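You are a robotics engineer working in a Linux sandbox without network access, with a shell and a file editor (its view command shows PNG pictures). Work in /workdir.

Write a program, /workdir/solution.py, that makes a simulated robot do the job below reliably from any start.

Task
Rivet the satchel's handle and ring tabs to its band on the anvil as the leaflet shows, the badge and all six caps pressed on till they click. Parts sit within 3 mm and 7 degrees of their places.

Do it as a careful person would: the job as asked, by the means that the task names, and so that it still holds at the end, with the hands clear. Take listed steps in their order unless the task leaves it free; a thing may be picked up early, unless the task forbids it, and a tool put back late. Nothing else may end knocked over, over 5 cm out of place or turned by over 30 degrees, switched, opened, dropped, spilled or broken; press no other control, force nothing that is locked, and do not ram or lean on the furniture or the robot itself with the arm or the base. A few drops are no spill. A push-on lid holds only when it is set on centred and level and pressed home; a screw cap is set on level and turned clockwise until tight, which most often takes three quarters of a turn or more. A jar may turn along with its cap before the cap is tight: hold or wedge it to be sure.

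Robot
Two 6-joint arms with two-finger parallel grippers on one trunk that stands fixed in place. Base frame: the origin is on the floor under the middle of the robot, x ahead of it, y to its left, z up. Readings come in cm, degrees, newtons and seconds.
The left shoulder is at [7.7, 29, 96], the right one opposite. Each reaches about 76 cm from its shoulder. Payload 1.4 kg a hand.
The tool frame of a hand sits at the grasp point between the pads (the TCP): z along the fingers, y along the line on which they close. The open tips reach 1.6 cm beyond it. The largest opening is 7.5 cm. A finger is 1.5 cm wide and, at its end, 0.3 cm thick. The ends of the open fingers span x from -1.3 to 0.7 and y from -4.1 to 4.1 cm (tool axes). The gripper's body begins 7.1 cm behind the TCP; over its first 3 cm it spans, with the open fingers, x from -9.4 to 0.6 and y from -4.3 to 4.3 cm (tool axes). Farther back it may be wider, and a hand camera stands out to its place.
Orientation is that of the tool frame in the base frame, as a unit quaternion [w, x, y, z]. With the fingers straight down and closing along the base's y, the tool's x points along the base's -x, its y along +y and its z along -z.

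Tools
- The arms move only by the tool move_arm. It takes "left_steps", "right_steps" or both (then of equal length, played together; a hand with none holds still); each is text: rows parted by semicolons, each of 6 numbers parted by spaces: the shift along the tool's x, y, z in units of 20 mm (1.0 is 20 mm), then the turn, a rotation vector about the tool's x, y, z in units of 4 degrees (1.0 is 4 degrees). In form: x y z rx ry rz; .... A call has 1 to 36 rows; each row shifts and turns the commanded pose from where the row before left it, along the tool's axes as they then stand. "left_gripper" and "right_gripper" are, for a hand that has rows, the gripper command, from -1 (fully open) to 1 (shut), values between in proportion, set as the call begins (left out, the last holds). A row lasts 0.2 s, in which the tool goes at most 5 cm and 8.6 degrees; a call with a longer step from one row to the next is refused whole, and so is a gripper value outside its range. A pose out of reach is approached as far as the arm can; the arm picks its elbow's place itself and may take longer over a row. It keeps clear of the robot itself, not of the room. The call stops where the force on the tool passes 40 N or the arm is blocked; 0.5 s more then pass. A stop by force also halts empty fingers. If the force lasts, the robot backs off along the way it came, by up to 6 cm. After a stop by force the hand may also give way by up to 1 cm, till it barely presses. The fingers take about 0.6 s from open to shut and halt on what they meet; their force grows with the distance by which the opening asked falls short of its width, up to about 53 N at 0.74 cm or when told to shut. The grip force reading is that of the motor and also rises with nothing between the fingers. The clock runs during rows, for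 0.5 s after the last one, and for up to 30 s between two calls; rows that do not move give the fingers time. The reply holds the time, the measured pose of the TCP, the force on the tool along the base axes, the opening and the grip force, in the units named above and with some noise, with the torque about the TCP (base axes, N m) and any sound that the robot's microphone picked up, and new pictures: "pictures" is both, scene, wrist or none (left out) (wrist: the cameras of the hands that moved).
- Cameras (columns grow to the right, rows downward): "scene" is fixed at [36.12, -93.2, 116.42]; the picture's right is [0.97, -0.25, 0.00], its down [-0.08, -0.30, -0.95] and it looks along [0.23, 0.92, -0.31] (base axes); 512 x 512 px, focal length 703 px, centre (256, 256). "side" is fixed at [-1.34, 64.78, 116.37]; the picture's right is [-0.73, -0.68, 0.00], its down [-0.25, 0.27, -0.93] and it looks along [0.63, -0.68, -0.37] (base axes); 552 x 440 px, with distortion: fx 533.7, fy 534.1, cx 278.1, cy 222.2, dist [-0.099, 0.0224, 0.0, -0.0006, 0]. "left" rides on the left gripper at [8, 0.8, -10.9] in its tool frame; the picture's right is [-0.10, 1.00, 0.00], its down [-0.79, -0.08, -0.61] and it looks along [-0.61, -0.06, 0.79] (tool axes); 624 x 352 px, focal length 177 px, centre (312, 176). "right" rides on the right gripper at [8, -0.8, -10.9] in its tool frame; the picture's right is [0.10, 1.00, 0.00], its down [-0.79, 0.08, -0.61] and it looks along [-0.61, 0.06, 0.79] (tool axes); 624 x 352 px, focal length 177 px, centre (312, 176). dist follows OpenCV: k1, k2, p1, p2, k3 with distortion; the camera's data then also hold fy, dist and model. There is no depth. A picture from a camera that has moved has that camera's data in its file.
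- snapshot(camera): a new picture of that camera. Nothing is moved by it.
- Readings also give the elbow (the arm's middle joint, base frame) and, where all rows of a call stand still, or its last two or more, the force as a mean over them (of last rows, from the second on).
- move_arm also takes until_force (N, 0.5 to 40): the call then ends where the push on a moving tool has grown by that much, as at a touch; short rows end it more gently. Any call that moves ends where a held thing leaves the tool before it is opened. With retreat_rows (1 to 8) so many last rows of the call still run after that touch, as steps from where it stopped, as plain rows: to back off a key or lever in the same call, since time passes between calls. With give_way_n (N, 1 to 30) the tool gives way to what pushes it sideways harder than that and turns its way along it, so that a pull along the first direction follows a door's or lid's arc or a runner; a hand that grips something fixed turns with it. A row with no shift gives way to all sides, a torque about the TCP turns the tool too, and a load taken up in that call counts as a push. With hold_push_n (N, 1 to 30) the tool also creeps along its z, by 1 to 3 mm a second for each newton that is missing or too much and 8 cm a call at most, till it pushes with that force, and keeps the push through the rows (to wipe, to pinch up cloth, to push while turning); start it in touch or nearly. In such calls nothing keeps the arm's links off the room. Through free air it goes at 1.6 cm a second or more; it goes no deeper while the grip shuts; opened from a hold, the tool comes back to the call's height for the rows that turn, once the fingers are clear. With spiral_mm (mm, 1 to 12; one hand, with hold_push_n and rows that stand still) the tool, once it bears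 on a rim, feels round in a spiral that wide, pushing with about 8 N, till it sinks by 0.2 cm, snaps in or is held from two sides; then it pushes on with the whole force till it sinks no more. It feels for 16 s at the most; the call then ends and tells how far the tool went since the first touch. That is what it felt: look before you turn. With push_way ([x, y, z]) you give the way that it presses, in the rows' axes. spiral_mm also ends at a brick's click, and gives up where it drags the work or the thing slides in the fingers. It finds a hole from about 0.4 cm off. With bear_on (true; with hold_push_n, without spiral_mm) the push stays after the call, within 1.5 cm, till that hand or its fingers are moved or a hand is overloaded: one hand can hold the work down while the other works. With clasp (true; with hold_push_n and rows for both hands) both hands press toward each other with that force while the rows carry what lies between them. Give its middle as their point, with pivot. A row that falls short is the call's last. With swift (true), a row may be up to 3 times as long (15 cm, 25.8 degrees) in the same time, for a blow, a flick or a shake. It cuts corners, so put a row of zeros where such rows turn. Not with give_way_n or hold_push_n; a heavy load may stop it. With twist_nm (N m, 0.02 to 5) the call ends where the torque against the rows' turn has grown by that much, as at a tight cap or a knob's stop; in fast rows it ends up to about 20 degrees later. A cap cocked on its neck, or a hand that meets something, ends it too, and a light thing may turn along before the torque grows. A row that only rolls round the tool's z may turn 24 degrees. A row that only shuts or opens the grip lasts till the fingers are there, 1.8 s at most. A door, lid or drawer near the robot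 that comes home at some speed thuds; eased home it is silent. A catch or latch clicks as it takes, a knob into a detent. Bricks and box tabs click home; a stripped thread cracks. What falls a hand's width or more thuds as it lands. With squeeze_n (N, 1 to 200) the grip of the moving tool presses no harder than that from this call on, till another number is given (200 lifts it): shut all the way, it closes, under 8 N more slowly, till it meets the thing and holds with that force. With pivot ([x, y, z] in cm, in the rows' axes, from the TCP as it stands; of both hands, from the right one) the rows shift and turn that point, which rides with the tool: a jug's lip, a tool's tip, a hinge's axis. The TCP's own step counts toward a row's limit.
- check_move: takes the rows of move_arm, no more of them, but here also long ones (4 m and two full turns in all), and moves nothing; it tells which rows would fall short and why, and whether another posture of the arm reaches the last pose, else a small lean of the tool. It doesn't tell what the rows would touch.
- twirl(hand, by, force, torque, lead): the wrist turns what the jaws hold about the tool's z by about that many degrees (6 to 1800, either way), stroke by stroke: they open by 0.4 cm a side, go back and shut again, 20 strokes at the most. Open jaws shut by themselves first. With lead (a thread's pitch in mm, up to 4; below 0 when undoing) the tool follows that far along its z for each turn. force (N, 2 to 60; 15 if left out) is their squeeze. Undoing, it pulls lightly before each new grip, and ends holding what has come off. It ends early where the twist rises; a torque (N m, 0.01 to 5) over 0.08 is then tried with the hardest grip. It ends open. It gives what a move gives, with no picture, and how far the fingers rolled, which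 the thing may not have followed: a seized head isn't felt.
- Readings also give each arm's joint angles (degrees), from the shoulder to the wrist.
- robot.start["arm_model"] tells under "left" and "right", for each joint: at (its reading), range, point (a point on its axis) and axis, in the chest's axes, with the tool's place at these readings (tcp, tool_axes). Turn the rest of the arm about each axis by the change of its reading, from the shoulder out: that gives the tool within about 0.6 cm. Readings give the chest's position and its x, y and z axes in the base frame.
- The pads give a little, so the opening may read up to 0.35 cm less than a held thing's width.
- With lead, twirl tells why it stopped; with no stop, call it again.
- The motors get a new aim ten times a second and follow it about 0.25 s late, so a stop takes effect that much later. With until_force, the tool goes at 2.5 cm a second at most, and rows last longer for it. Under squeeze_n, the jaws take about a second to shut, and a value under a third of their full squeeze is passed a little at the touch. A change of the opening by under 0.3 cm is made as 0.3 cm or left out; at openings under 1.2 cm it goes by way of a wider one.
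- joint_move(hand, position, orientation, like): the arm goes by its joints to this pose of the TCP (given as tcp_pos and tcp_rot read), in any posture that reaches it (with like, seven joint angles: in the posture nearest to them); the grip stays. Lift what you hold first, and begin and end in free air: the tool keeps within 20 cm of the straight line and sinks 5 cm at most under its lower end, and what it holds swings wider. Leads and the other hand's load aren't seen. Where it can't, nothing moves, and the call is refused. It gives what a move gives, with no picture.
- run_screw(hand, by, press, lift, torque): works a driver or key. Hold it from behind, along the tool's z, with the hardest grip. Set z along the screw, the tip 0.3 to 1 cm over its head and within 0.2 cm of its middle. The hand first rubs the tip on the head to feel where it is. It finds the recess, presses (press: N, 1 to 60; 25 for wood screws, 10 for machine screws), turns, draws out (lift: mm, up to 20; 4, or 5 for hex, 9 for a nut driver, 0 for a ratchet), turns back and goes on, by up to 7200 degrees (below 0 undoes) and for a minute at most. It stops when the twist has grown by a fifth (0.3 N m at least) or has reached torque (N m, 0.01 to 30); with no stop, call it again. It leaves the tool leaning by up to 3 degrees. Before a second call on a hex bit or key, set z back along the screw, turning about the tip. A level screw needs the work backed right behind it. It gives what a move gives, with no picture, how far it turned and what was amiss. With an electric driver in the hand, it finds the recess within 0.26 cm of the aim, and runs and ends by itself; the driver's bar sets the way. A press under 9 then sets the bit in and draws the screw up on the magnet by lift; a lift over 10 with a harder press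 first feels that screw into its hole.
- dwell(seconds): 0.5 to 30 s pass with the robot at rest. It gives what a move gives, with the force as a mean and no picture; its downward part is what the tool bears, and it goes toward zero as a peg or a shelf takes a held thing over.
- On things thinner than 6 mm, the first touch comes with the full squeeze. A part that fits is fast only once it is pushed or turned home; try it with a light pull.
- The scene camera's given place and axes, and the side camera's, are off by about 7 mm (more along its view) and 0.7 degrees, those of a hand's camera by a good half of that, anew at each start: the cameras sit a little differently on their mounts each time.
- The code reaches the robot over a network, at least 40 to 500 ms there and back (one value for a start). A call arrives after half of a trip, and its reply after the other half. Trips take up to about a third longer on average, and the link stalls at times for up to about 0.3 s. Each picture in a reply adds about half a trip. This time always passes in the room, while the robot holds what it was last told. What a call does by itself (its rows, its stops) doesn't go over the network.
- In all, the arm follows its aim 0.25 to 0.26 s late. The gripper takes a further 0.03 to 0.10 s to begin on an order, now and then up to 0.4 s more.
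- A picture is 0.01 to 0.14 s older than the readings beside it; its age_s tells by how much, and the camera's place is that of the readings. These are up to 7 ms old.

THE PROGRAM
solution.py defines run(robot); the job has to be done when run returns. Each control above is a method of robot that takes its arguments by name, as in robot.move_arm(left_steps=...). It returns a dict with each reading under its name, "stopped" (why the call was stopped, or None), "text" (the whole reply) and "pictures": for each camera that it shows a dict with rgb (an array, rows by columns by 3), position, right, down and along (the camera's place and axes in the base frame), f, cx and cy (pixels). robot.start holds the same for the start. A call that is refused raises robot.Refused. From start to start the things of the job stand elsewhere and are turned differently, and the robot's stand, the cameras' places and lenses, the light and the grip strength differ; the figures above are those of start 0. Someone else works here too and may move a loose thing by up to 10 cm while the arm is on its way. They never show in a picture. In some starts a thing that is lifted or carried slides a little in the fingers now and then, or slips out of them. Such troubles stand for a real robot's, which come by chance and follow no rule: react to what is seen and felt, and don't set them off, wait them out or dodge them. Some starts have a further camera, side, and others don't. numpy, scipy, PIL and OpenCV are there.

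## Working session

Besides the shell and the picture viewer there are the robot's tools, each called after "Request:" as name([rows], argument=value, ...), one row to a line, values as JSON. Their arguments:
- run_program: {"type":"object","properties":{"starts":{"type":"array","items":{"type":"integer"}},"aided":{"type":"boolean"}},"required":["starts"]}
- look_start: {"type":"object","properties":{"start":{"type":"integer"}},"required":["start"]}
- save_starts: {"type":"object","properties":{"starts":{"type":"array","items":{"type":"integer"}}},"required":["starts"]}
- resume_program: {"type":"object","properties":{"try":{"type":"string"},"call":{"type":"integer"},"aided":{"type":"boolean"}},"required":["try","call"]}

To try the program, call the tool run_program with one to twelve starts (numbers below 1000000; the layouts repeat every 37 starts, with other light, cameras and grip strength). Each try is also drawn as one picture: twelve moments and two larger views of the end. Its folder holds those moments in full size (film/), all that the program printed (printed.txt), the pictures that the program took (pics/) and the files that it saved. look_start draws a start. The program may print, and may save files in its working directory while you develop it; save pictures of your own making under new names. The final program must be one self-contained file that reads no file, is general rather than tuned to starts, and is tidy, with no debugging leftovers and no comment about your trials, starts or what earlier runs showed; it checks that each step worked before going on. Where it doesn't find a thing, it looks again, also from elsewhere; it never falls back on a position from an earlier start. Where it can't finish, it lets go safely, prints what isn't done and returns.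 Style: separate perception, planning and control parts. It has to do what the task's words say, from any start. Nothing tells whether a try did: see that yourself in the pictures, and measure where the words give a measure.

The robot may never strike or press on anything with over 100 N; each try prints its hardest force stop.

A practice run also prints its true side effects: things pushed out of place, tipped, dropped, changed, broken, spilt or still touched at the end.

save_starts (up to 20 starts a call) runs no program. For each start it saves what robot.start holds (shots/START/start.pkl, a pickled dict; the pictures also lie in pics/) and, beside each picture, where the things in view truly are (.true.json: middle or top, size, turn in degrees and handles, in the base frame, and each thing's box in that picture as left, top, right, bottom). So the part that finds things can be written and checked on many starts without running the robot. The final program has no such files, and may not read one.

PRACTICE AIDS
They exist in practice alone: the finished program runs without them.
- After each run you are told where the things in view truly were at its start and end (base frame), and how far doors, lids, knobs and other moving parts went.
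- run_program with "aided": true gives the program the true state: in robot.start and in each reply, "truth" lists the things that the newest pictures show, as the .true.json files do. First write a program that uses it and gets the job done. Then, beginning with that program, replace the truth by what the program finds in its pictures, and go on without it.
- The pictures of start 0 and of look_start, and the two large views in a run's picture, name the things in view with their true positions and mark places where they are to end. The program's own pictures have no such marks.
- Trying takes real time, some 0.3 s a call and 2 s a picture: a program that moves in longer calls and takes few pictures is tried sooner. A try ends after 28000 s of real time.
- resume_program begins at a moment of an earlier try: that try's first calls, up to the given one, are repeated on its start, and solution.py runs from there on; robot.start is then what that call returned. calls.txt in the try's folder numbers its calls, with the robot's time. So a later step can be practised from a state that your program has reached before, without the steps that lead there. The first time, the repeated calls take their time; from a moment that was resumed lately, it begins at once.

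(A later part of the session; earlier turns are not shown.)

```bash
cd /workdir && grep -n "STEP DONE handle\|STEP DONE the handle" runs/045_start13/dev.txt; awk '/STEP DONE the handle/{f=1} f' runs/045_start13/dev.txt | cut -c1-220 | head -230
```

```text
255:STEP DONE the handle at 0.0 cm from the anvil's middle call 455 real 1021
STEP DONE the handle at 0.0 cm from the anvil's middle call 455 real 1021
PLAN cap at 12.1 cm from t cap [30.4 -3.2 74. ]->[42.3 16.6 77.6] left cost 1.6 tilt 0->0 az -120->-120 at [-0.1 -0.2  0.1]
  gold 0.97 cap [30.5 -3.3 74. ] t0 0.97
 seen [ 0.02 -0.03 -0.   -0.    0.    0.  ] [1.0] T [30.5, -3.6, 74.5] y5 t0
  belies 21 1.00
 at grasp err [ 0.1  -0.08  0.05  0.06  0.01  0.11] [-0.95  1.25  0.25]
 shut w 1.16 of 1.14 []
  in hand [ 0.04  0.15  0.02  0.02 -0.22  0.  ] w 1.16 T-est [ 0.09 -0.39  0.08] t0/0
  belies 12 1.00
  in hand [1.0, 1.0] [0. 0. 0. 0. 0. 0.] w 1.16 T-est [ 0.19 -0.56  0.24] t0/0
  in hand [0.58, 0.67] [0. 0. 0. 0. 0. 0.] w 1.16 T-est [ 0.19 -0.56  0.2 ] t0/0
   dab [ 0.09 -0.08 -0.2 ] seen [ 0.09 -0.08 -0.2  -0.3  -0.06 -0.24] h 77.83 [-0.8  0.1  4.3]
  DABS cap left 1
   press 20 [ 0.01 -0.01  0.04] [ 0.75 -0.39  3.22] []
   press 25 [-0.04  0.03  0.01] [ 0.51 -0.43  3.26] []
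   press 29 [-0.02  0.06  0.02] [ 0.66 -0.42  3.07] []
   press 33 [ 0.01  0.07 -0.18] [ 0.32 -0.31  2.36] []
   press 36 [-0.08  0.   -0.32] [-0.6   0.6   0.15] []
   press 39 [-0.17  0.03 -0.45] [-0.25  0.13 -0.12] []
  SNAPHELD cap False 39 tilt 0 r 39 w 1.09 [-0.17  0.03 -0.45 -0.28  0.23 -0.03]
 RESULT cap at 12.1 cm from t q 0.79 [-0.04 -0.14 -0.01  1.65 -1.48 -0.  ] T [42.4, 16.1, 78.1] y19 t0 call 488
PUSH cap [42.3 16.7 77.6]->[42.3 16.7 77.6] left cost 0.2 tilt 0->0 az 0->0 at [0.1 0.  0.9] r 39
   on top [0.06 0.03 0.12] [0.25 0.03 4.9 ] 0.41
    HEARD heard: snap call 496
   press 20 [ 0.06 -0.02 -0.08] [-0.44  0.12  2.51] ['heard: snap']
  SNAP cap True 20
STEP DONE the cap at 12.1 cm from the anvil's middle call 497 real 1182
PLAN cap at 9.6 cm from th cap [27.1 -5.8 74. ]->[42.4 14.1 77.6] left cost 1.6 tilt 5->5 az -60->60 at [ 0.2 -0.3  0.2]
  gold 0.98 cap [27.1 -5.8 74. ] t0 0.98
 seen [ 0.02  0.    0.   -0.   -0.    0.  ] [1.0] T [27.2, -6.2, 74.5] y-160 t0
  belies 21 1.00
 at grasp err [-0.11 -0.01 -0.01  0.02  0.2  -0.16] [-0.18  1.09  2.54]
 shut w 1.12 of 1.14 []
  in hand [ 0.   -0.18 -0.01 -0.01  0.07 -0.  ] w 1.12 T-est [ 0.06 -0.4   0.04] t0/0
  belies 12 1.00
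  in hand [0.92, 1.0] [0. 0. 0. 0. 0. 0.] w 1.12 T-est [ 0.19 -0.59  0.11] t1/0
  in hand [0.92, 0.92] [0. 0. 0. 0. 0. 0.] w 1.12 T-est [ 0.19 -0.63  0.17] t0/0
   dab [ 0.18  0.09 -0.17] seen [ 0.18  0.08 -0.17 -0.12 -0.17  0.16] h 77.77 [-0.4  0.5  3.4]
   dab [ 0.07  0.18 -0.46] seen [ 0.08  0.18 -0.46  0.13 -0.14  0.36] h 77.48 [-0.2  0.1  1.2]
  DABS cap left 2
    HEARD heard: snap call 514
   press 20 [-0.05 -0.08 -0.12] [ 0.27 -0.02  1.85] ['heard: snap']
  SNAPHELD cap True 20 tilt 5 r 40 w 1.12 [-0.05 -0.08 -0.12 -0.32  0.06  0.1 ]
 RESULT cap at 9.6 cm from th q 0.97 [ 0.02  0.09 -0.08  0.11 -0.41  0.  ] T [42.4, 13.6, 78.0] y-41 t0 call 524
STEP DONE the cap at 9.6 cm from the anvil's middle call 524 real 1279
PLAN cap at 7.5 cm from th cap [ 52.1 -19.7  74. ]->[42.4 12.  77.6] right cost 2.4 tilt 30->30 az -0->60 at [0.3 0.  0.5]
  gold 0.97 cap [ 52.  -19.8  74. ] t0 0.97
 seen [-0.05 -0.08 -0.    0.   -0.   -0.  ] [1.0] T [52.0, -20.2, 74.5] y123 t0
  belies 23 1.00
 at grasp err [-0.13 -0.01 -0.    0.03  0.07  0.05] [-0.56 -0.45  0.49]
 shut w 1.16 of 1.14 []
  in hand [-0.02  0.   -0.01  0.03 -0.11 -0.  ] w 1.16 T-est [-0.07 -0.42  0.06] t0/0
  belies 14 1.00
  in hand [1.0, 1.0] [0. 0. 0. 0. 0. 0.] w 1.12 T-est [ 0.15 -0.43 -0.03] t1/0
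  in hand [1.0, 1.0] [0. 0. 0. 0. 0. 0.] w 1.12 T-est [ 0.18 -0.5   0.03] t1/0
   dab [ 0.22  0.29 -0.01] seen [ 0.23  0.33  0.    1.18 -0.56  0.29] h 78.31 [0.3 0.6 3.5]
   dab [ 0.12  0.01 -0.02] seen [ 0.13  0.03 -0.01  0.68 -0.23 -0.09] h 78.29 [-1.2 -0.8  2.6]
   dab [-0.03  0.02 -0.31] seen [-0.03  0.04 -0.3   0.64  0.   -0.03] h 78.00 [-0.4 -0.4  1.9]
  DABS cap right 3
   press 20 [-0.1   0.1  -0.03] [0.21 0.25 1.43] []
   press 25 [-0.03  0.11 -0.07] [-0.64 -1.04  2.4 ] []
    HEARD heard: snap call 545
   press 29 [-0.09 -0.05 -0.15] [ 0.39  0.92 -0.54] ['heard: snap']
  SNAPHELD cap True 29 tilt 31 r 55 w 1.12 [-0.09 -0.05 -0.15  0.9   0.09  0.09]
 RESULT cap at 7.5 cm from th q 0.92 [ 0.04  0.05 -0.1  -0.05 -1.18 -0.  ] T [42.5, 11.4, 78.0] y-177 t0 call 555
STEP DONE the cap at 7.5 cm from the anvil's middle call 555 real 1421
PLAN cap at -7.5 cm from t cap [58.2 -2.9 74. ]->[42.5 -3.  77.6] right cost 2.8 tilt 35->35 az 45->60 at [0.2 0.2 0.5]
  gold 0.96 cap [58. -3. 74.] t0 0.96
 seen [-0.15 -0.14 -0.01  0.   -0.   -0.  ] [1.0] T [58.2, -3.5, 74.5] y-129 t0
  belies 23 1.00
 at grasp err [-0.07 -0.02  0.01  0.02  0.1  -0.06] [-1.37 -0.56  0.47]
 shut w 1.16 of 1.14 []
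  in hand [ 0.03 -0.06  0.01 -0.01  0.12 -0.  ] w 1.16 T-est [ 0.24 -0.45  0.1 ] t0/0
  belies 14 1.00
  in hand [1.0, 1.0] [0. 0. 0. 0. 0. 0.] w 1.16 T-est [ 0.1  -0.26  0.01] t0/0
  in hand [0.93, 1.0] [0. 0. 0. 0. 0. 0.] w 1.16 T-est [ 0.06 -0.28  0.03] t0/0
   dab [ 0.28  0.27 -0.46] seen [ 0.3   0.29 -0.45  0.64 -0.8   0.41] h 77.68 [0.6 0.7 1.4]
  DABS cap right 1
   press 20 [-0.05  0.12 -0.03] [0.47 0.39 1.35] []
   press 25 [-0.04  0.13 -0.04] [-0.99 -0.82  1.52] []
   press 29 [-0.12  0.2  -0.03] [ 0.32 -0.33  2.12] []
   press 33 [-0.09  0.15 -0.06] [-0.83 -0.16  0.57] []
   press 36 [-0.08  0.09 -0.05] [0.46 0.27 1.06] []
   press 39 [-0.03  0.08 -0.06] [-0.82 -0.55  1.67] []
  SNAPHELD cap False 39 tilt 36 r 45 w 1.12 [-0.03  0.08 -0.06  0.27  0.03 -0.04]
 RESULT cap at -7.5 cm from t q 0.68 [ 0.42  0.57 -0.02  0.66  0.57 -0.01] T [42.9, -2.8, 78.0] y-111 t0 call 585
PLAN cap at -7.5 cm from t cap [42.8 -2.5 77.5]->[42.5 -3.  77.6] right cost 3.4 tilt 11->10 az 105->-60 at [0.  0.3 0.3]
  gold 0.89 cap [42.9 -2.4 77.5] t0 0.89
 seen [ 0.14  0.07  0.   -0.    0.   -0.  ] [0.95] T [42.9, -2.8, 78.0] y-111 t0
  belies 21 0.95
 at grasp err [ 0.   -0.03 -0.06 -0.07  0.01  0.05] [-1.19 -0.68  0.15]
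 shut w 1.12 of 1.14 []
  in hand [-0.17  0.14 -0.04  0.    0.4  -0.  ] w 1.12 T-est [ 0.06 -0.37 -0.07] t0/0
  belies 10 0.90
  in hand [1.0, 1.0] [0. 0. 0. 0. 0. 0.] w 1.12 T-est [ 0.1  -0.52  0.02] t1/0
  in hand [1.0, 1.0] [0. 0. 0. 0. 0. 0.] w 1.12 T-est [ 0.03 -0.55  0.11] t1/0
   dab [-0.02 -0.02 -0.39] seen [-0.02 -0.02 -0.39  0.17  0.08  0.4 ] h 77.69 [-0.3 -0.1  2.1]
  DABS cap right 1
    HEARD heard: snap call 603
   press 20 [-0.02  0.04 -0.14] [0.51 0.21 1.4 ] ['heard: snap']
  SNAPHELD cap True 20 tilt 10 r 45 w 1.09 [-0.02  0.04 -0.14  0.03  0.24 -0.23]
 RESULT cap at -7.5 cm from t q 0.88 [-0.1  -0.04 -0.07 -1.72 -2.34  0.  ] T [42.5, -3.6, 78.0] y106 t0 call 612
STEP DONE the cap at -7.5 cm from the anvil's middle call 612 real 1743
PLAN cap at -9.6 cm from t cap [32.8 46.7 74. ]->[42.5 -5.1 77.6] left cost 3.7 tilt 20->20 az 120->-45 at [-0.2  0.3  0.4]
  gold 0.25 cap [33.  46.6 74. ] t0 0.24
 seen [ 0.14 -0.05 -0.    0.    0.   -0.  ] [0.73, 0.77, 0.6, 0.64] T [42.4, 16.1, 78.0] y19 t0
  belies 22 0.68
 at grasp err [ 0.67  0.26  0.82  0.62 -1.05 -0.55] [ 0.44 -1.19 12.65]
TROUBLE the fingers do not get down to the cap call 619
PLAN cap at -9.6 cm from t cap [33.  46.7 74. ]->[42.5 -5.1 77.6] left cost 3.7 tilt 20->20 az 120->-45 at [-0.2  0.3  0.4]
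  gold 0.34 cap [32.1 46.2 74.6] t90 0.37
 seen [-0.91  0.03  0.    0.   -0.    0.  ] [0.43, 0.55, 0.5, 0.52] T [42.4, 16.1, 78.0] y19 t0
  belies 22 0.59
 at grasp err [ 0.42  0.51  0.94  0.94 -0.8  -0.29] [-0.2  -0.83  9.76]
TROUBLE the fingers do not get down to the cap call 626
PLAN cap at -9.6 cm from t cap [32.2 46.7 74. ]->[42.5 -5.1 77.6] left cost 3.7 tilt 20->20 az 120->-45 at [-0.2  0.3  0.4]
  gold 0.20 cap [31.4 47.3 75. ] t179 0.34
 seen [-0.97  0.73 -0.    0.    0.    0.  ] [0.35, 0.52, 0.52, 0.62] T [42.4, 16.1, 78.0] y19 t0
  belies 21 0.62
 at grasp err [ 0.04  0.08  0.04  0.1  -0.13  0.01] [-0.35 -0.44  0.81]
 shut w 0.00 of 1.14 []
  in hand [-0.05  0.04 -0.01  0.04  0.11 -0.  ] w 0.0 T-est [ 11.31 -31.39   3.48] t0/0
TROUBLE a cap is not where it should be call 635
rivets ['cap [47.  48.8 75. ] t179 0.76'] doubtful ['cap [32.4 45.5 74.1] t0 0.41', 'cap [32.9 52.7 74. ] t0 0.58', 'cap [17.4 52.2 74.6] t89 0.49']
ANVIL [42.42  4.5  74.  ] 90.4 call 644 cpu 199 mem ['196112', '166084']
STOCK cap(40.3,-25.9,75.2) cap(47.0,48.8,75.0 t179)
EXAMINED cap [47.  48.8 75. ] t179 0.00 -> cap [46.7 48.5 74.6] t89 0.39 T [42.4, 16.1, 78.0] y19 t0
PLAN cap at -9.6 cm from t cap [ 40.3 -25.9  75.2]->[42.5 -5.1 77.6] right cost 5.3 tilt 5->5 az -30->-30 at [ 0.3 -0.2  0.2]
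  gold 0.97 cap [ 40.4 -26.   75.2] t0 0.97
 seen [ 0.02 -0.03  0.   -0.    0.   -0.  ] [1.0] T [45.4, -7.6, 75.3] y-18 t0
  belies 21 1.00
 at grasp err [-0.06  0.06  0.03 -0.14 -0.14  0.37] [-0.41  0.24  0.47]
 shut w 1.12 of 1.14 []
  in hand [ 0.    0.   -0.01 -0.02  0.07  0.  ] w 1.12 T-est [ 5.05 18.35 -0.36] t0/0
  belies 13 1.00
  in hand [1.0, 1.0] [0. 0. 0. 0. 0. 0.] w 1.12 T-est [ 0.12  1.67 -2.54] t0/0
  in hand [1.0, 1.0] [0. 0. 0. 0. 0. 0.] w 1.12 T-est [-0.01  1.58 -1.23] t0/0
   dab [-0.   0.  -0.5] seen [-0.   -0.   -0.5  -0.18 -0.06 -0.02] h 77.58 [ 0.4 -0.4  2. ]
  DABS cap right 1
    HEARD heard: snap call 668
   press 20 [-0.05  0.01 -0.13] [0.55 0.1  1.76] ['heard: snap']
  SNAPHELD cap True 20 tilt 5 r 44 w 1.09 [-0.05  0.01 -0.13  0.04  0.11 -0.21]
 RESULT cap at -9.6 cm from t q 0.90 [ 0.04 -0.07 -0.1   0.66 -2.15 -0.  ] T [42.5, -3.6, 78.0] y106 t0 call 678
STEP DONE the cap at -9.6 cm from the anvil's middle call 678 real 1903
rivets [] doubtful ['cap [68.9 50.4 74.6] t90 0.36', 'cap [46.2 50.7 74.6] t90 0.40']
rivets ['cap [31.9 46.4 74.6] t89 0.79'] doubtful ['cap [31.2 53.2 74.6] t89 0.50', 'cap [32.7 52.9 74. ] t0 0.39', 'cap [45.8 50.8 74.6] t90 0.40']
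ANVIL [42.42  4.5  74.  ] 90.4 call 692 cpu 214 mem ['196112', '166084']
STOCK cap(31.9,46.4,74.6 t89)
EXAMINED cap [31.9 46.4 74.6] t89 0.00 -> cap [32.5 45.7 74.1] t0 0.43 T [42.4, 16.1, 78.0] y19 t0
rivets [] doubtful []
rivets ['cap [70.2 49.2 75. ] t179 0.64'] doubtful ['cap [70.3 52.1 74.6] t90 0.41', 'cap [70.5 53.5 74.6] t90 0.41']
ANVIL [42.42  4.5  74.  ] 90.4 call 714 cpu 220 mem ['196112', '166084']
STOCK cap(70.2,49.2,75.0 t179)
rivets ['cap [70.2 48.8 74.6] t89 0.69'] doubtful ['cap [71.2 54.1 75. ] t179 0.43']
ANVIL [42.42  4.5  74.  ] 90.4 call 721 cpu 223 mem ['196112', '166084']
STOCK cap(70.2,48.8,74.6 t89)
rivets ['cap [70.2 48.8 74.6] t89 0.72'] doubtful ['cap [70.4 53.7 74.6] t89 0.48', 'cap [72.2 55.1 74. ] t0 0.42']
ANVIL [42.42  4.5  74.  ] 90.4 call 728 cpu 227 mem ['196112', '166084']
STOCK cap(70.2,48.8,74.6 t89)
rivets [] doubtful []
rivets [] doubtful ['cap [70.4 49.7 75. ] t179 0.60', 'cap [46.  53.8 74. ] t0 0.36', 'cap [70.5 53.8 74.6] t90 0.39', 'post [36.9 27.5 75.3] t106 0.36']
rivets [] doubtful ['cap [70.4 49.7 75. ] t179 0.60', 'cap [46.  53.8 74. ] t0 0.36', 'cap [70.5 53.8 74.6] t90 0.39', 'post [36.9 27.5 75.3] t106 0.36']
rivets [] doubtful ['cap [70.4 49.7 75. ] t179 0.60', 'cap [46.  53.8 74. ] t0 0.36', 'cap [70.5 53.8 74.6] t90 0.39', 'post [36.9 27.5 75.3] t106 0.36']
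rivets [] doubtful ['cap [32.8 52.7 74. ] t0 0.46', 'post [69.8 52.5 74.5] t106 0.40', 'cap [46.3 48.4 74.6] t89 0.39', 'cap [70.5 53.8 74.6] t90 0.39', 'post [36.9 27.5 75.3] t106 0.36']
rivets [] doubtful ['cap [32.8 52.7 74. ] t0 0.46']
rivets [] doubtful ['cap [32.3 45.6 74. ] t0 0.52', 'cap [32.9 52.7 74.1] t0 0.46']
rivets [] doubtful ['cap [32.3 45.5 74.9] t179 0.51', 'cap [32.9 52.6 74.1] t0 0.45']
rivets [] doubtful ['cap [32.2 45.3 74.9] t179 0.41', 'cap [32.9 52.6 74.1] t0 0.45']
rivets [] doubtful ['cap [32.3 45.6 74.1] t0 0.50', 'cap [32.9 52.6 74.1] t0 0.45', 'cap [45.2 -8.4 74. ] t0 0.58']
rivets ['cap [42.4 -3.1 78.1] t179 0.87'] doubtful ['cap [32.2 45.3 74.9] t179 0.41', 'cap [32.9 52.6 74.1] t0 0.45', 'cap [45.4 -7.  74.7] t89 0.50']
ANVIL [42.42  4.5  74.  ] 90.4 call 794 cpu 258 mem ['196112', '163148']
STOCK cap(42.4,-3.1,78.1 t179)
EXAMINED cap [42.4 -3.1 78.1] t179 0.00 -> cap [42.4 -3.5 77.8] t89 0.94 T [42.5, -3.6, 78.0] y106 t0
TROUBLE no cap can be taken up call 800
RELAY cap [42.4 -3.5 77.8]->[26.4 12.4 74.3] left cost 34.4 tilt 39->27 az -84->30 at [0.  0.  0.1] tilt 90 -> 24
  gold 0.00 post [41.5 -2.9 77.3] t0 0.00
 seen [0. 0. 0. 0. 0. 0.] [0.0, 0.0, 0.0, 0.0] T [42.5, -3.6, 78.0] y106 t0
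  belies 0 0.00
 at grasp err [ 0.03 -0.08 -0.03 -0.12 -0.1  -0.04] [ 0.47 -0.22  0.69]
 shut w 2.31 of 1.12 []
  in hand [0. 0. 0. 0. 0. 0.] w 2.31 T-est [ 0.12 -0.55  0.17] t0/89
TROUBLE a cap is not where it should be call 815
rivets [] doubtful []
rivets [] doubtful []
rivets [] doubtful []
rivets [] doubtful []
rivets [] doubtful []
rivets [] doubtful ['cap [45.6 -6.6 75.8] t179 0.44']
rivets [] doubtful []
rivets ['cap [45.4 -7.1 74.8] t0 0.92'] doubtful []
ANVIL [42.42  4.5  74.  ] 90.4 call 874 cpu 299 mem ['196112', '165708']
STOCK cap(45.4,-7.1,74.8)
PLAN cap at -12.1 cm from  cap [45.4 -7.1 74.8]->[42.5 -7.6 77.6] right cost 8.8 tilt 5->5 az -0->75 at [0.3 0.  0.2]
  gold 0.40 post [45.8 -7.1 74.8] t0 0.57
 seen [-0.02 -0.06 -0.    0.   -0.    0.  ] [1.0] T [45.4, -7.6, 75.3] y-18 t0
  belies 8 1.00
 at grasp err [ 0.09 -0.05 -0.05  0.05 -0.05  0.11] [1.3  0.66 1.9 ]
 shut w 1.12 of 1.14 []
  in hand [ 0.02 -0.01  0.    0.02 -0.05  0.  ] w 1.12 T-est [-0.   -0.47  0.03] t1/0
  belies 4 0.50
  in hand [0.77, 0.92] [0. 0. 0. 0. 0. 0.] w 1.12 T-est [ 0.01 -0.4   0.04] t1/0
  in hand [0.62, 0.88] [0. 0. 0. 0. 0. 0.] w 1.12 T-est [-0.03 -0.43 -0.01] t1/0
   dab [-0.    0.13 -0.01] seen [ 0.    0.13 -0.01  0.23 -0.2   0.52] h 78.05 [-0.9 -0.7  4. ]
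   dab [-0.03 -0.01 -0.35] seen [-0.03 -0.01 -0.35 -0.09 -0.14  0.34] h 77.71 [-0.3 -0.5  2.8]
  DABS cap right 2
   press 20 [-0.01  0.01 -0.  ] [ 0.18 -0.13  2.28] []
    HEARD heard: snap call 895
   press 25 [ 0.02 -0.02 -0.12] [ 0.18 -0.4   2.63] ['heard: snap']
  SNAPHELD cap True 25 tilt 5 r 43 w 1.09 [ 0.02 -0.02 -0.12 -0.09 -0.06 -0.2 ]
 RESULT cap at -12.1 cm from  q 0.97 [ 0.05 -0.03 -0.1  -1.05 -2.98  0.  ] T [42.4, -8.1, 78.0] y59 t0 call 904
STEP DONE the cap at -12.1 cm from the anvil's middle call 904 real 2633
```

View /workdir/runs/045_start13/film.png

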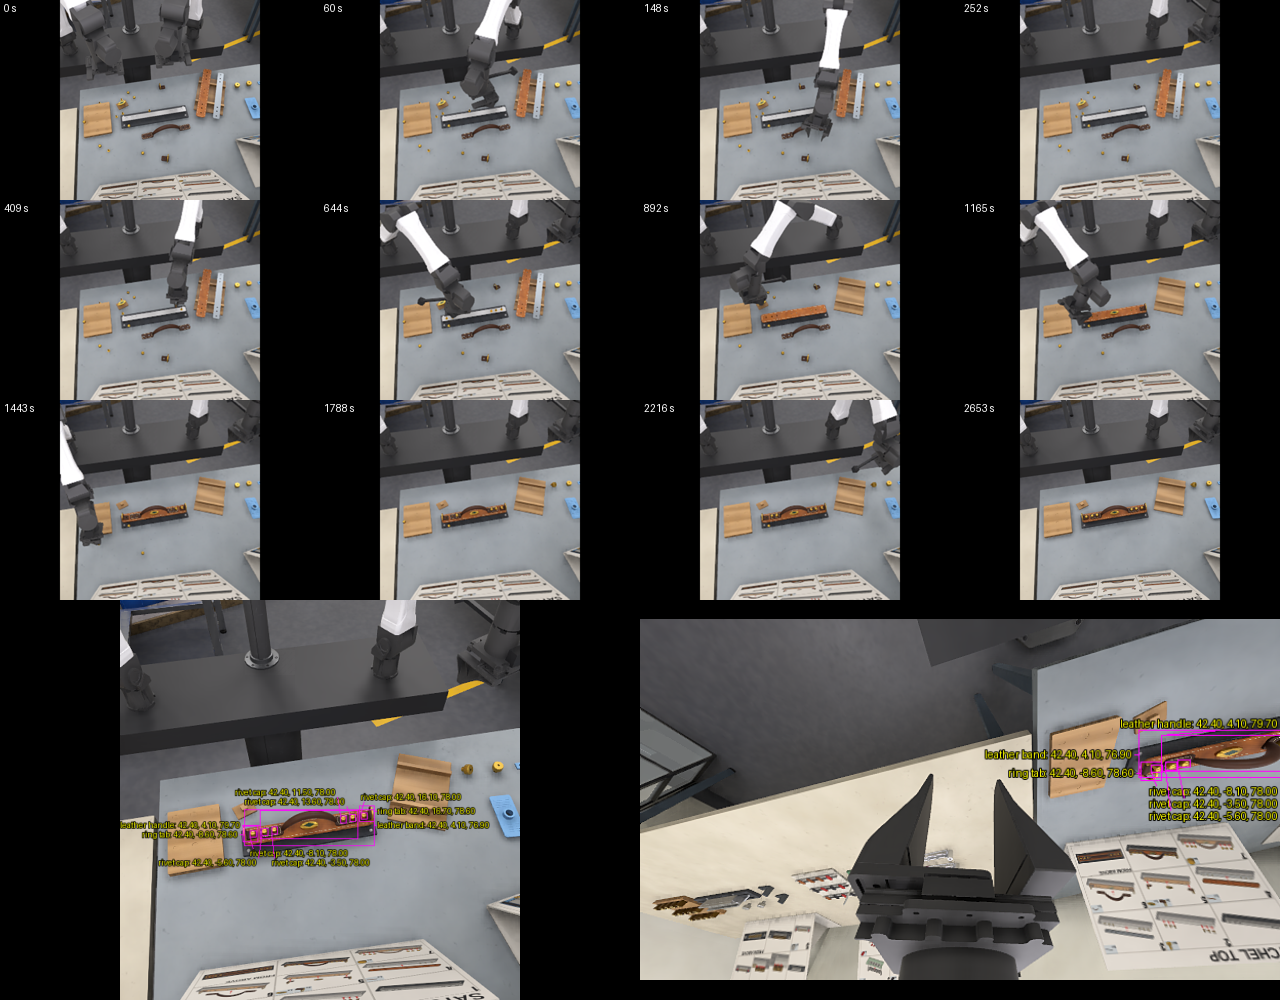

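```bash
cd /workdir && grep -v "dab \[\|in hand\|belies" runs/045_start15/dev.txt | cut -c1-260 | awk 'NR<25 || /rivets|STOCK|EXAM|TROUBLE/' | head -60
```

```text
  cand anvil 0 [(array([46.,  9.]), 1.59), (array([46.,  6.]), 1.32), (array([46., 11.]), 1.33)]
  cand rivet block 0 [(array([ 40., -15.]), 1.6), (array([ 37., -16.]), 0.94), (array([ 43., -15.]), 0.95)]
  cand band 2.0 [(array([39., 30.]), 1.59), (array([42., 30.]), 1.23), (array([37., 30.]), 1.24)]
  cand strip 2.0 [(array([39., 37.]), 1.47), (array([36., 37.]), 1.06), (array([43., 37.]), 0.96)]
  cand handle 0 [(array([55.,  9.]), 1.48), (array([55., 11.]), 0.72), (array([54.,  7.]), 0.56)]
  cand badge 1.4 [(array([38., -4.]), 1.73), (array([64., 47.]), 1.1), (array([64., 49.]), 0.96)]
  cand ring tab 0 [(array([33., 12.]), 1.66), (array([60., 25.]), 1.38), (array([36., -5.]), 0.81)]
  cand ring tab 0 [(array([60., 25.]), 1.38), (array([36., -5.]), 0.81), (array([36., 53.]), 0.7)]
rivets ['cap [51.5  0.8 74.9] t179 0.94', 'cap [37.6 10.3 74. ] t0 0.96', 'cap [39.1  1.3 74. ] t0 0.95', 'cap [ 58.5 -14.2  74. ] t0 0.87', 'cap [50.  -6.6 74. ] t0 0.84', 'post [ 26.3 -22.2  74.1] t0 0.94', 'post [ 53.1 -18.4  74. ] t0 0.90', 'post [27.3 -3.
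ANVIL [46.56  9.05 74.  ] 90.0 call 59 cpu 43 mem ['181200', '157268']
STOCK band(39.4,30.3,76.0) strip(38.9,37.0,76.0) handle(55.1,9.4,74.0) badge(37.5,-4.0,75.4) ring tab(32.7,11.6,74.0) ring tab(60.0,24.8,74.0) cap(37.6,10.3,74.0) cap(39.1,1.3,74.0) cap(51.5,0.8,74.9 t179) post(26.2,-22.2,74.1) cap(32.3,-12.7,75.2) post(53.1,-
rivets ['cap [38.1 51.1 74.6] t90 0.74'] doubtful ['cap [37.4 57.7 74. ] t0 0.56', 'cap [71.8 46.2 74. ] t0 0.44', 'cap [71.2 47.  74.6] t90 0.41', 'cap [73.3 45.5 74. ] t0 0.43', 'cap [76.2 43.6 74. ] t0 0.40', 'cap [69.4 47.7 74.6] t89 0.39', 'cap [50.2 55.6
ANVIL [46.56  9.05 74.  ] 90.0 call 67 cpu 45 mem ['186240', '165896']
STOCK band(39.4,30.3,76.0) strip(38.9,37.0,76.0) handle(55.1,9.4,74.0) badge(37.5,-4.0,75.4) ring tab(32.7,11.6,74.0) ring tab(60.0,24.8,74.0) cap(37.6,10.3,74.0) cap(39.1,1.3,74.0) cap(51.5,0.8,74.9 t179) post(26.2,-22.2,74.1) cap(32.3,-12.7,75.2) post(53.1,-
EXAMINED cap [51.5  0.8 74.9] t179 0.00 -> cap [51.5  0.8 75. ] t179 1.02 T [52.5, 0.7, 74.5] y-21 t153
EXAMINED cap [38.1 51.1 74.6] t90 0.00 -> cap [37.5 51.3 74.1] t0 0.51 T [38.6, 10.2, 74.5] y112 t0
EXAMINED cap [50.  -6.6 74. ] t0 0.00 -> cap [50.  -6.7 73.9] t0 0.85 T [51.0, -6.6, 74.5] y31 t0
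EXAMINED cap [ 58.5 -14.1  74. ] t0 0.00 -> cap [ 58.4 -14.1  74. ] t0 0.98 T [59.4, -14.0, 74.5] y-109 t0
EXAMINED cap [ 32.3 -12.7  75.2] t0 0.00 -> cap [ 32.2 -12.6  75.2] t0 0.95 T [33.4, -12.6, 75.7] y139 t0
EXAMINED cap [39.1  1.3 74. ] t0 0.00 -> cap [39.1  1.3 73.9] t0 0.98 T [40.1, 1.3, 74.5] y163 t0
EXAMINED cap [37.6 10.3 74. ] t0 0.00 -> cap [37.6 10.3 74. ] t0 0.93 T [38.6, 10.2, 74.5] y112 t0
PLAN post at 12.1 cm from  post [27.3 -3.2 74. ]->[46.6 21.1 76.4] left cost 0.0 tilt 5->5 az -60->30 at [ 0.2 -0.3  0.8]
  gold 0.89 post [27.3 -3.1 74. ] t0 0.89
 seen [ 0.01  0.04 -0.   -0.    0.   -0.  ] [1.0] T [28.4, -3.2, 74.8] y104 t0
STOCK band(39.4,30.3,76.0) strip(38.9,37.0,76.0) handle(55.1,9.4,74.0) badge(37.5,-4.0,75.4) ring tab(32.7,11.6,74.0) ring tab(60.0,24.8,74.0) cap(51.5,0.8,75.0 t179) cap(37.5,51.3,74.1) cap(50.0,-6.7,73.9) cap(58.4,-14.1,74.0) cap(32.2,-12.6,75.2) cap(39.1,1.
STOCK band(39.4,30.3,76.0) strip(38.9,37.0,76.0) handle(55.1,9.4,74.0) badge(37.5,-4.0,75.4) ring tab(32.7,11.6,74.0) ring tab(60.0,24.8,74.0) cap(51.5,0.8,75.0 t179) cap(37.5,51.3,74.1) cap(50.0,-6.7,73.9) cap(58.4,-14.1,74.0) cap(32.2,-12.6,75.2) cap(39.1,1.
STOCK band(39.4,30.3,76.0) strip(38.9,37.0,76.0) handle(55.1,9.4,74.0) badge(37.5,-4.0,75.4) ring tab(32.7,11.6,74.0) ring tab(60.0,24.8,74.0) cap(51.5,0.8,75.0 t179) cap(37.5,51.3,74.1) cap(50.0,-6.7,73.9) cap(58.4,-14.1,74.0) cap(32.2,-12.6,75.2) cap(39.1,1.
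STOCK band(39.4,30.3,76.0) strip(38.9,37.0,76.0) handle(55.1,9.4,74.0) badge(37.5,-4.0,75.4) ring tab(32.7,11.6,74.0) ring tab(60.0,24.8,74.0) cap(51.5,0.8,75.0 t179) cap(37.5,51.3,74.1) cap(50.0,-6.7,73.9) cap(58.4,-14.1,74.0) cap(32.2,-12.6,75.2) cap(39.1,1.
STOCK band(39.4,30.3,76.0) strip(38.9,37.0,76.0) handle(55.1,9.4,74.0) badge(37.5,-4.0,75.4) ring tab(32.7,11.6,74.0) ring tab(60.0,24.8,74.0) cap(51.5,0.8,75.0 t179) cap(37.5,51.3,74.1) cap(50.0,-6.7,73.9) cap(58.4,-14.1,74.0) cap(32.2,-12.6,75.2) cap(39.1,1.
TROUBLE no post can be taken up call 232
STOCK band(39.4,30.3,76.0) strip(38.9,37.0,76.0) handle(55.1,9.4,74.0) badge(37.5,-4.0,75.4) ring tab(32.7,11.6,74.0) ring tab(60.0,24.8,74.0) cap(51.5,0.8,75.0 t179) cap(37.5,51.3,74.1) cap(50.0,-6.7,73.9) cap(58.4,-14.1,74.0) cap(32.2,-12.6,75.2) cap(39.1,1.
STOCK band(39.4,30.3,76.0) strip(38.9,37.0,76.0) handle(55.1,9.4,74.0) badge(37.5,-4.0,75.4) ring tab(32.7,11.6,74.0) ring tab(60.0,24.8,74.0) cap(51.5,0.8,75.0 t179) cap(37.5,51.3,74.1) cap(50.0,-6.7,73.9) cap(58.4,-14.1,74.0) cap(32.2,-12.6,75.2) cap(39.1,1.
STOCK band(39.4,30.3,76.0) strip(38.9,37.0,76.0) handle(55.1,9.4,74.0) badge(37.5,-4.0,75.4) ring tab(32.7,11.6,74.0) ring tab(60.0,24.8,74.0) cap(51.5,0.8,75.0 t179) cap(37.5,51.3,74.1) cap(50.0,-6.7,73.9) cap(58.4,-14.1,74.0) cap(32.2,-12.6,75.2) cap(39.1,1.
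STOCK band(39.4,30.3,76.0) strip(38.9,37.0,76.0) handle(55.1,9.4,74.0) badge(37.5,-4.0,75.4) ring tab(32.7,11.6,74.0) ring tab(60.0,24.8,74.0) cap(51.5,0.8,75.0 t179) cap(37.5,51.3,74.1) cap(50.0,-6.7,73.9) cap(58.4,-14.1,74.0) cap(32.2,-12.6,75.2) cap(39.1,1.
STOCK band(39.4,30.3,76.0) strip(38.9,37.0,76.0) handle(55.1,9.4,74.0) badge(37.5,-4.0,75.4) ring tab(32.7,11.6,74.0) ring tab(60.0,24.8,74.0) cap(51.5,0.8,75.0 t179) cap(37.5,51.3,74.1) cap(50.0,-6.7,73.9) cap(58.4,-14.1,74.0) cap(32.2,-12.6,75.2) cap(39.1,1.
TROUBLE no post can be taken up call 241
STOCK band(39.4,30.3,76.0) strip(38.9,37.0,76.0) handle(55.1,9.4,74.0) badge(37.5,-4.0,75.4) ring tab(32.7,11.6,74.0) ring tab(60.0,24.8,74.0) cap(51.5,0.8,75.0 t179) cap(37.5,51.3,74.1) cap(50.0,-6.7,73.9) cap(58.4,-14.1,74.0) cap(32.2,-12.6,75.2) cap(39.1,1.
STOCK band(39.4,30.3,76.0) strip(38.9,37.0,76.0) handle(55.1,9.4,74.0) badge(37.5,-4.0,75.4) ring tab(32.7,11.6,74.0) ring tab(60.0,24.8,74.0) cap(51.5,0.8,75.0 t179) cap(37.5,51.3,74.1) cap(50.0,-6.7,73.9) cap(58.4,-14.1,74.0) cap(32.2,-12.6,75.2) cap(39.1,1.
STOCK band(39.4,30.3,76.0) strip(38.9,37.0,76.0) handle(55.1,9.4,74.0) badge(37.5,-4.0,75.4) ring tab(32.7,11.6,74.0) ring tab(60.0,24.8,74.0) cap(51.5,0.8,75.0 t179) cap(37.5,51.3,74.1) cap(50.0,-6.7,73.9) cap(58.4,-14.1,74.0) cap(32.2,-12.6,75.2) cap(39.1,1.
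STOCK band(39.4,30.3,76.0) strip(38.9,37.0,76.0) handle(55.1,9.4,74.0) badge(37.5,-4.0,75.4) ring tab(32.7,11.6,74.0) ring tab(60.0,24.8,74.0) cap(51.5,0.8,75.0 t179) cap(37.5,51.3,74.1) cap(50.0,-6.7,73.9) cap(58.4,-14.1,74.0) cap(32.2,-12.6,75.2) cap(39.1,1.
STOCK band(39.4,30.3,76.0) strip(38.9,37.0,76.0) handle(55.1,9.4,74.0) badge(37.5,-4.0,75.4) ring tab(32.7,11.6,74.0) ring tab(60.0,24.8,74.0) cap(51.5,0.8,75.0 t179) cap(37.5,51.3,74.1) cap(50.0,-6.7,73.9) cap(58.4,-14.1,74.0) cap(32.2,-12.6,75.2) cap(39.1,1.
TROUBLE no post can be taken up call 249
STOCK band(39.4,30.3,76.0) strip(38.9,37.0,76.0) handle(55.1,9.4,74.0) badge(37.5,-4.0,75.4) ring tab(32.7,11.6,74.0) ring tab(60.0,24.8,74.0) cap(51.5,0.8,75.0 t179) cap(37.5,51.3,74.1) cap(50.0,-6.7,73.9) cap(58.4,-14.1,74.0) cap(32.2,-12.6,75.2) cap(39.1,1.
STOCK band(39.4,30.3,76.0) strip(38.9,37.0,76.0) handle(55.1,9.4,74.0) badge(37.5,-4.0,75.4) ring tab(32.7,11.6,74.0) ring tab(60.0,24.8,74.0) cap(51.5,0.8,75.0 t179) cap(37.5,51.3,74.1) cap(50.0,-6.7,73.9) cap(58.4,-14.1,74.0) cap(32.2,-12.6,75.2) cap(39.1,1.
STOCK band(39.4,30.3,76.0) strip(38.9,37.0,76.0) handle(55.1,9.4,74.0) badge(37.5,-4.0,75.4) ring tab(32.7,11.6,74.0) ring tab(60.0,24.8,74.0) cap(51.5,0.8,75.0 t179) cap(37.5,51.3,74.1) cap(50.0,-6.7,73.9) cap(58.4,-14.1,74.0) cap(32.2,-12.6,75.2) cap(39.1,1.
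STOCK band(39.4,30.3,76.0) strip(38.9,37.0,76.0) handle(55.1,9.4,74.0) badge(37.5,-4.0,75.4) ring tab(32.7,11.6,74.0) ring tab(60.0,24.8,74.0) cap(51.5,0.8,75.0 t179) cap(37.5,51.3,74.1) cap(50.0,-6.7,73.9) cap(58.4,-14.1,74.0) cap(32.2,-12.6,75.2) cap(39.1,1.
STOCK band(39.4,30.3,76.0) strip(38.9,37.0,76.0) handle(55.1,9.4,74.0) badge(37.5,-4.0,75.4) ring tab(32.7,11.6,74.0) ring tab(60.0,24.8,74.0) cap(51.5,0.8,75.0 t179) cap(37.5,51.3,74.1) cap(50.0,-6.7,73.9) cap(58.4,-14.1,74.0) cap(32.2,-12.6,75.2) cap(39.1,1.
TROUBLE no post can be taken up call 257
STOCK band(39.4,30.3,76.0) strip(38.9,37.0,76.0) handle(55.1,9.4,74.0) badge(37.5,-4.0,75.4) ring tab(32.7,11.6,74.0) ring tab(60.0,24.8,74.0) cap(51.5,0.8,75.0 t179) cap(37.5,51.3,74.1) cap(50.0,-6.7,73.9) cap(58.4,-14.1,74.0) cap(32.2,-12.6,75.2) cap(39.1,1.
STOCK band(39.4,30.3,76.0) strip(38.9,37.0,76.0) handle(55.1,9.4,74.0) badge(37.5,-4.0,75.4) ring tab(32.7,11.6,74.0) ring tab(60.0,24.8,74.0) cap(51.5,0.8,75.0 t179) cap(37.5,51.3,74.1) cap(50.0,-6.7,73.9) cap(58.4,-14.1,74.0) cap(32.2,-12.6,75.2) cap(39.1,1.
STOCK band(39.4,30.3,76.0) strip(38.9,37.0,76.0) handle(55.1,9.4,74.0) badge(37.5,-4.0,75.4) ring tab(32.7,11.6,74.0) ring tab(60.0,24.8,74.0) cap(51.5,0.8,75.0 t179) cap(37.5,51.3,74.1) cap(50.0,-6.7,73.9) cap(58.4,-14.1,74.0) cap(32.2,-12.6,75.2) cap(39.1,1.
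STOCK band(39.4,30.3,76.0) strip(38.9,37.0,76.0) handle(55.1,9.4,74.0) badge(37.5,-4.0,75.4) ring tab(32.7,11.6,74.0) ring tab(60.0,24.8,74.0) cap(51.5,0.8,75.0 t179) cap(37.5,51.3,74.1) cap(50.0,-6.7,73.9) cap(58.4,-14.1,74.0) cap(32.2,-12.6,75.2) cap(39.1,1.
STOCK band(39.4,30.3,76.0) strip(38.9,37.0,76.0) handle(55.1,9.4,74.0) badge(37.5,-4.0,75.4) ring tab(32.7,11.6,74.0) ring tab(60.0,24.8,74.0) cap(51.5,0.8,75.0 t179) cap(37.5,51.3,74.1) cap(50.0,-6.7,73.9) cap(58.4,-14.1,74.0) cap(32.2,-12.6,75.2) cap(39.1,1.
TROUBLE no post can be taken up call 265
STOCK band(39.4,30.3,76.0) strip(38.9,37.0,76.0) handle(55.1,9.4,74.0) badge(37.5,-4.0,75.4) ring tab(32.7,11.6,74.0) ring tab(60.0,24.8,74.0) cap(51.5,0.8,75.0 t179) cap(37.5,51.3,74.1) cap(50.0,-6.7,73.9) cap(58.4,-14.1,74.0) cap(32.2,-12.6,75.2) cap(39.1,1.
STOCK band(39.4,30.3,76.0) strip(38.9,37.0,76.0) handle(55.1,9.4,74.0) badge(37.5,-4.0,75.4) ring tab(32.7,11.6,74.0) ring tab(60.0,24.8,74.0) cap(51.5,0.8,75.0 t179) cap(37.5,51.3,74.1) cap(50.0,-6.7,73.9) cap(58.4,-14.1,74.0) cap(32.2,-12.6,75.2) cap(39.1,1.
STOCK band(39.4,30.3,76.0) strip(38.9,37.0,76.0) handle(55.1,9.4,74.0) badge(37.5,-4.0,75.4) ring tab(32.7,11.6,74.0) ring tab(60.0,24.8,74.0) cap(51.5,0.8,75.0 t179) cap(37.5,51.3,74.1) cap(50.0,-6.7,73.9) cap(58.4,-14.1,74.0) cap(32.2,-12.6,75.2) cap(39.1,1.
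STOCK band(39.4,30.3,76.0) strip(38.9,37.0,76.0) handle(55.1,9.4,74.0) badge(37.5,-4.0,75.4) ring tab(32.7,11.6,74.0) ring tab(60.0,24.8,74.0) cap(51.5,0.8,75.0 t179) cap(37.5,51.3,74.1) cap(50.0,-6.7,73.9) cap(58.4,-14.1,74.0) cap(32.2,-12.6,75.2) cap(39.1,1.
STOCK band(39.4,30.3,76.0) strip(38.9,37.0,76.0) handle(55.1,9.4,74.0) badge(37.5,-4.0,75.4) ring tab(32.7,11.6,74.0) ring tab(60.0,24.8,74.0) cap(51.5,0.8,75.0 t179) cap(37.5,51.3,74.1) cap(50.0,-6.7,73.9) cap(58.4,-14.1,74.0) cap(32.2,-12.6,75.2) cap(39.1,1.
TROUBLE no post can be taken up call 273
```

```bash
cd /workdir && awk '/STEP DONE the band/{f=1} f' runs/045_start10/dev.txt | grep -v refused | cut -c1-240 | head -70
```

```text
STEP DONE the band at 0.0 cm from the anvil's middle call 285 real 731
PLAN badge at 0.0 cm from  badge [ 35.8 -13.1  75.4]->[42.6 -6.  77.2] right cost 2.4 tilt 5->5 az 98->90 at [0.3 0.  0.1]
 seen [ 0.01 -0.04 -0.   -0.   -0.   -0.2 ] [0.96] None
  belies 28 0.96
 at grasp err [ 0.01 -0.11  0.   -0.07  0.02 -0.15] [-0.31 -0.33  0.22]
 shut w 1.68 of 1.76 []
  in hand [ 0.01  0.11 -0.   -0.    0.   -0.03] w 1.68 None
  belies 24 0.96
  in hand [1.0] [-0.    0.   -0.    0.    0.23 -0.01] w 1.68 None
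  in hand [1.0] [-0.    0.   -0.    0.    0.18 -0.  ] w 1.68 None
  in hand [1.0] [-0.    0.   -0.    0.    0.16 -0.  ] w 1.68 None
   dab [-0.06 -0.03 -0.09] seen [-0.04  0.01 -0.03  0.03  0.08 -0.01] h 77.40 [ 0.6 -0.2  3.7]
   levelled [ 0.01 -0.04  0.05] None
  in hand [1.0] [ 0.   -0.    0.   -0.    0.13 -0.02] w 1.68 None
   dab [ 0.06  0.03 -0.13] seen [ 0.07  0.03 -0.12 -0.35 -0.12 -0.05] h 77.34 [0.2 0.8 3.8]
  DABS badge right 1
 RESULT badge at 0.0 cm from  q 0.43 [-0.18 -0.02  0.62  7.48 22.15 19.33] None call 310
PLAN badge at 0.0 cm from  badge [42.2 -6.2 77.8]->[42.6 -6.  77.2] left cost 6.3 tilt 35->40 az -69->-90 at [-0.3  0.   0.5]
 seen [-1.06 -1.03  0.    0.    0.    3.17] [0.24, 0.35, 0.29, 0.33] None
  belies 17 0.35
TROUBLE a badge is not where it should be call 313
  cand badge 1.4 []
  cand badge 0 [(array([ 16., -21.]), 0.87), (array([66., 44.]), 0.72), (array([68., 47.]), 0.68)]
  cand badge 1.4 []
  cand badge 0 [(array([ 16., -21.]), 0.87), (array([46., 39.]), 1.3), (array([34., 36.]), 0.99)]
ANVIL [42.56 -6.03 74.  ] 89.8 call 327 cpu 96 mem ['181384', '160704']
STOCK handle(57.0,-2.0,74.0) ring tab(33.6,-6.1,74.0) ring tab(34.1,0.8,74.0) cap(48.5,-15.3,73.9) cap(26.6,-31.0,74.0) cap(36.3,-30.2,75.2) cap(52.3,-18.4,73.9) cap(50.6,-22.2,74.0) cap(60.8,-21.7,74.0) badge(46.3,39.1,74.0)
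PLAN badge at 0.0 cm from  badge [46.3 39.1 74. ]->[42.6 -6.  77.2] left cost 5.2 tilt 25->25 az 75->-90 at [0.3 0.  0.4]
 seen [ 0.94  1.25  0.   -0.    0.   -8.96] [0.26, 0.42, 0.4, 0.25] None
  belies 20 0.35
TROUBLE a badge is not where it should be call 330
  cand badge 1.4 []
  cand badge 0 [(array([20., 34.]), 1.23), (array([17., 29.]), 1.03), (array([17., 32.]), 0.88)]
  cand badge 1.4 []
  cand badge 0 [(array([ 37., -34.]), 0.45), (array([65., 28.]), 0.71), (array([69., 39.]), 0.53)]
  cand badge 1.4 []
  cand badge 0 [(array([68., 37.]), 0.46), (array([62., 33.]), 0.7), (array([43., 41.]), 0.52)]
  cand badge 1.4 []
  cand badge 0 [(array([68., 37.]), 0.52), (array([43., 41.]), 0.52), (array([46., 42.]), 0.62)]
  cand badge 1.4 []
  cand badge 0 [(array([43., 41.]), 0.51), (array([46., 42.]), 0.62), (array([46., 38.]), 0.53)]
  cand badge 1.4 []
  cand badge 0 [(array([46., 42.]), 0.62), (array([43., 41.]), 0.52), (array([46., 38.]), 0.54)]
  cand badge 1.4 []
  cand badge 0 [(array([46., 42.]), 0.63), (array([43., 41.]), 0.52), (array([46., 38.]), 0.56)]
  cand badge 1.4 []
  cand badge 0 [(array([46., 42.]), 0.62), (array([43., 41.]), 0.54), (array([39., -6.]), 0.53)]
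  cand badge 1.4 []
  cand badge 0 [(array([46., 42.]), 0.62), (array([43., 41.]), 0.53), (array([39., -6.]), 0.53)]
  cand badge 1.4 []
  cand badge 0 [(array([46., 42.]), 0.62), (array([43., 41.]), 0.53), (array([39., -6.]), 0.54)]
  cand badge 1.4 []
  cand badge 0 [(array([39., -6.]), 0.58), (array([43., 41.]), 0.53), (array([46., 40.]), 0.63)]
ANVIL [42.56 -6.03 74.  ] 89.8 call 421 cpu 125 mem ['193640', '173812']
STOCK handle(57.0,-2.0,74.0) ring tab(33.6,-6.1,74.0) ring tab(34.1,0.8,74.0) cap(48.5,-15.3,73.9) cap(26.6,-31.0,74.0) cap(36.3,-30.2,75.2) cap(52.3,-18.4,73.9) cap(50.6,-22.2,74.0) cap(60.8,-21.7,74.0)
  cand badge 1.4 []
  cand badge 0 [(array([16., -8.]), 1.08), (array([ 17., -19.]), 1.21), (array([16., -9.]), 0.94)]
  cand badge 1.4 []
  cand badge 0 [(array([64., 40.]), 1.08), (array([39., -6.]), 0.59), (array([69., 47.]), 0.65)]
  cand badge 1.4 []
  cand badge 0 [(array([39., -6.]), 0.59), (array([46., 40.]), 0.94), (array([33., 36.]), 0.63)]
  cand badge 1.4 []
  cand badge 0 [(array([39., -6.]), 0.58), (array([46., 40.]), 0.94), (array([ 50., -21.]), 0.54)]
  cand badge 1.4 []
  cand badge 0 [(array([46., 40.]), 0.97), (array([39., -6.]), 0.55), (array([ 50., -21.]), 0.54)]
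  cand badge 1.4 []
  cand badge 0 [(array([39., -6.]), 0.56), (array([46., 40.]), 0.95), (array([33., 36.]), 0.74)]
  cand badge 1.4 []
  cand badge 0 [(array([39., -6.]), 0.56), (array([46., 40.]), 0.92), (array([62., 34.]), 0.74)]
  cand badge 1.4 []
```

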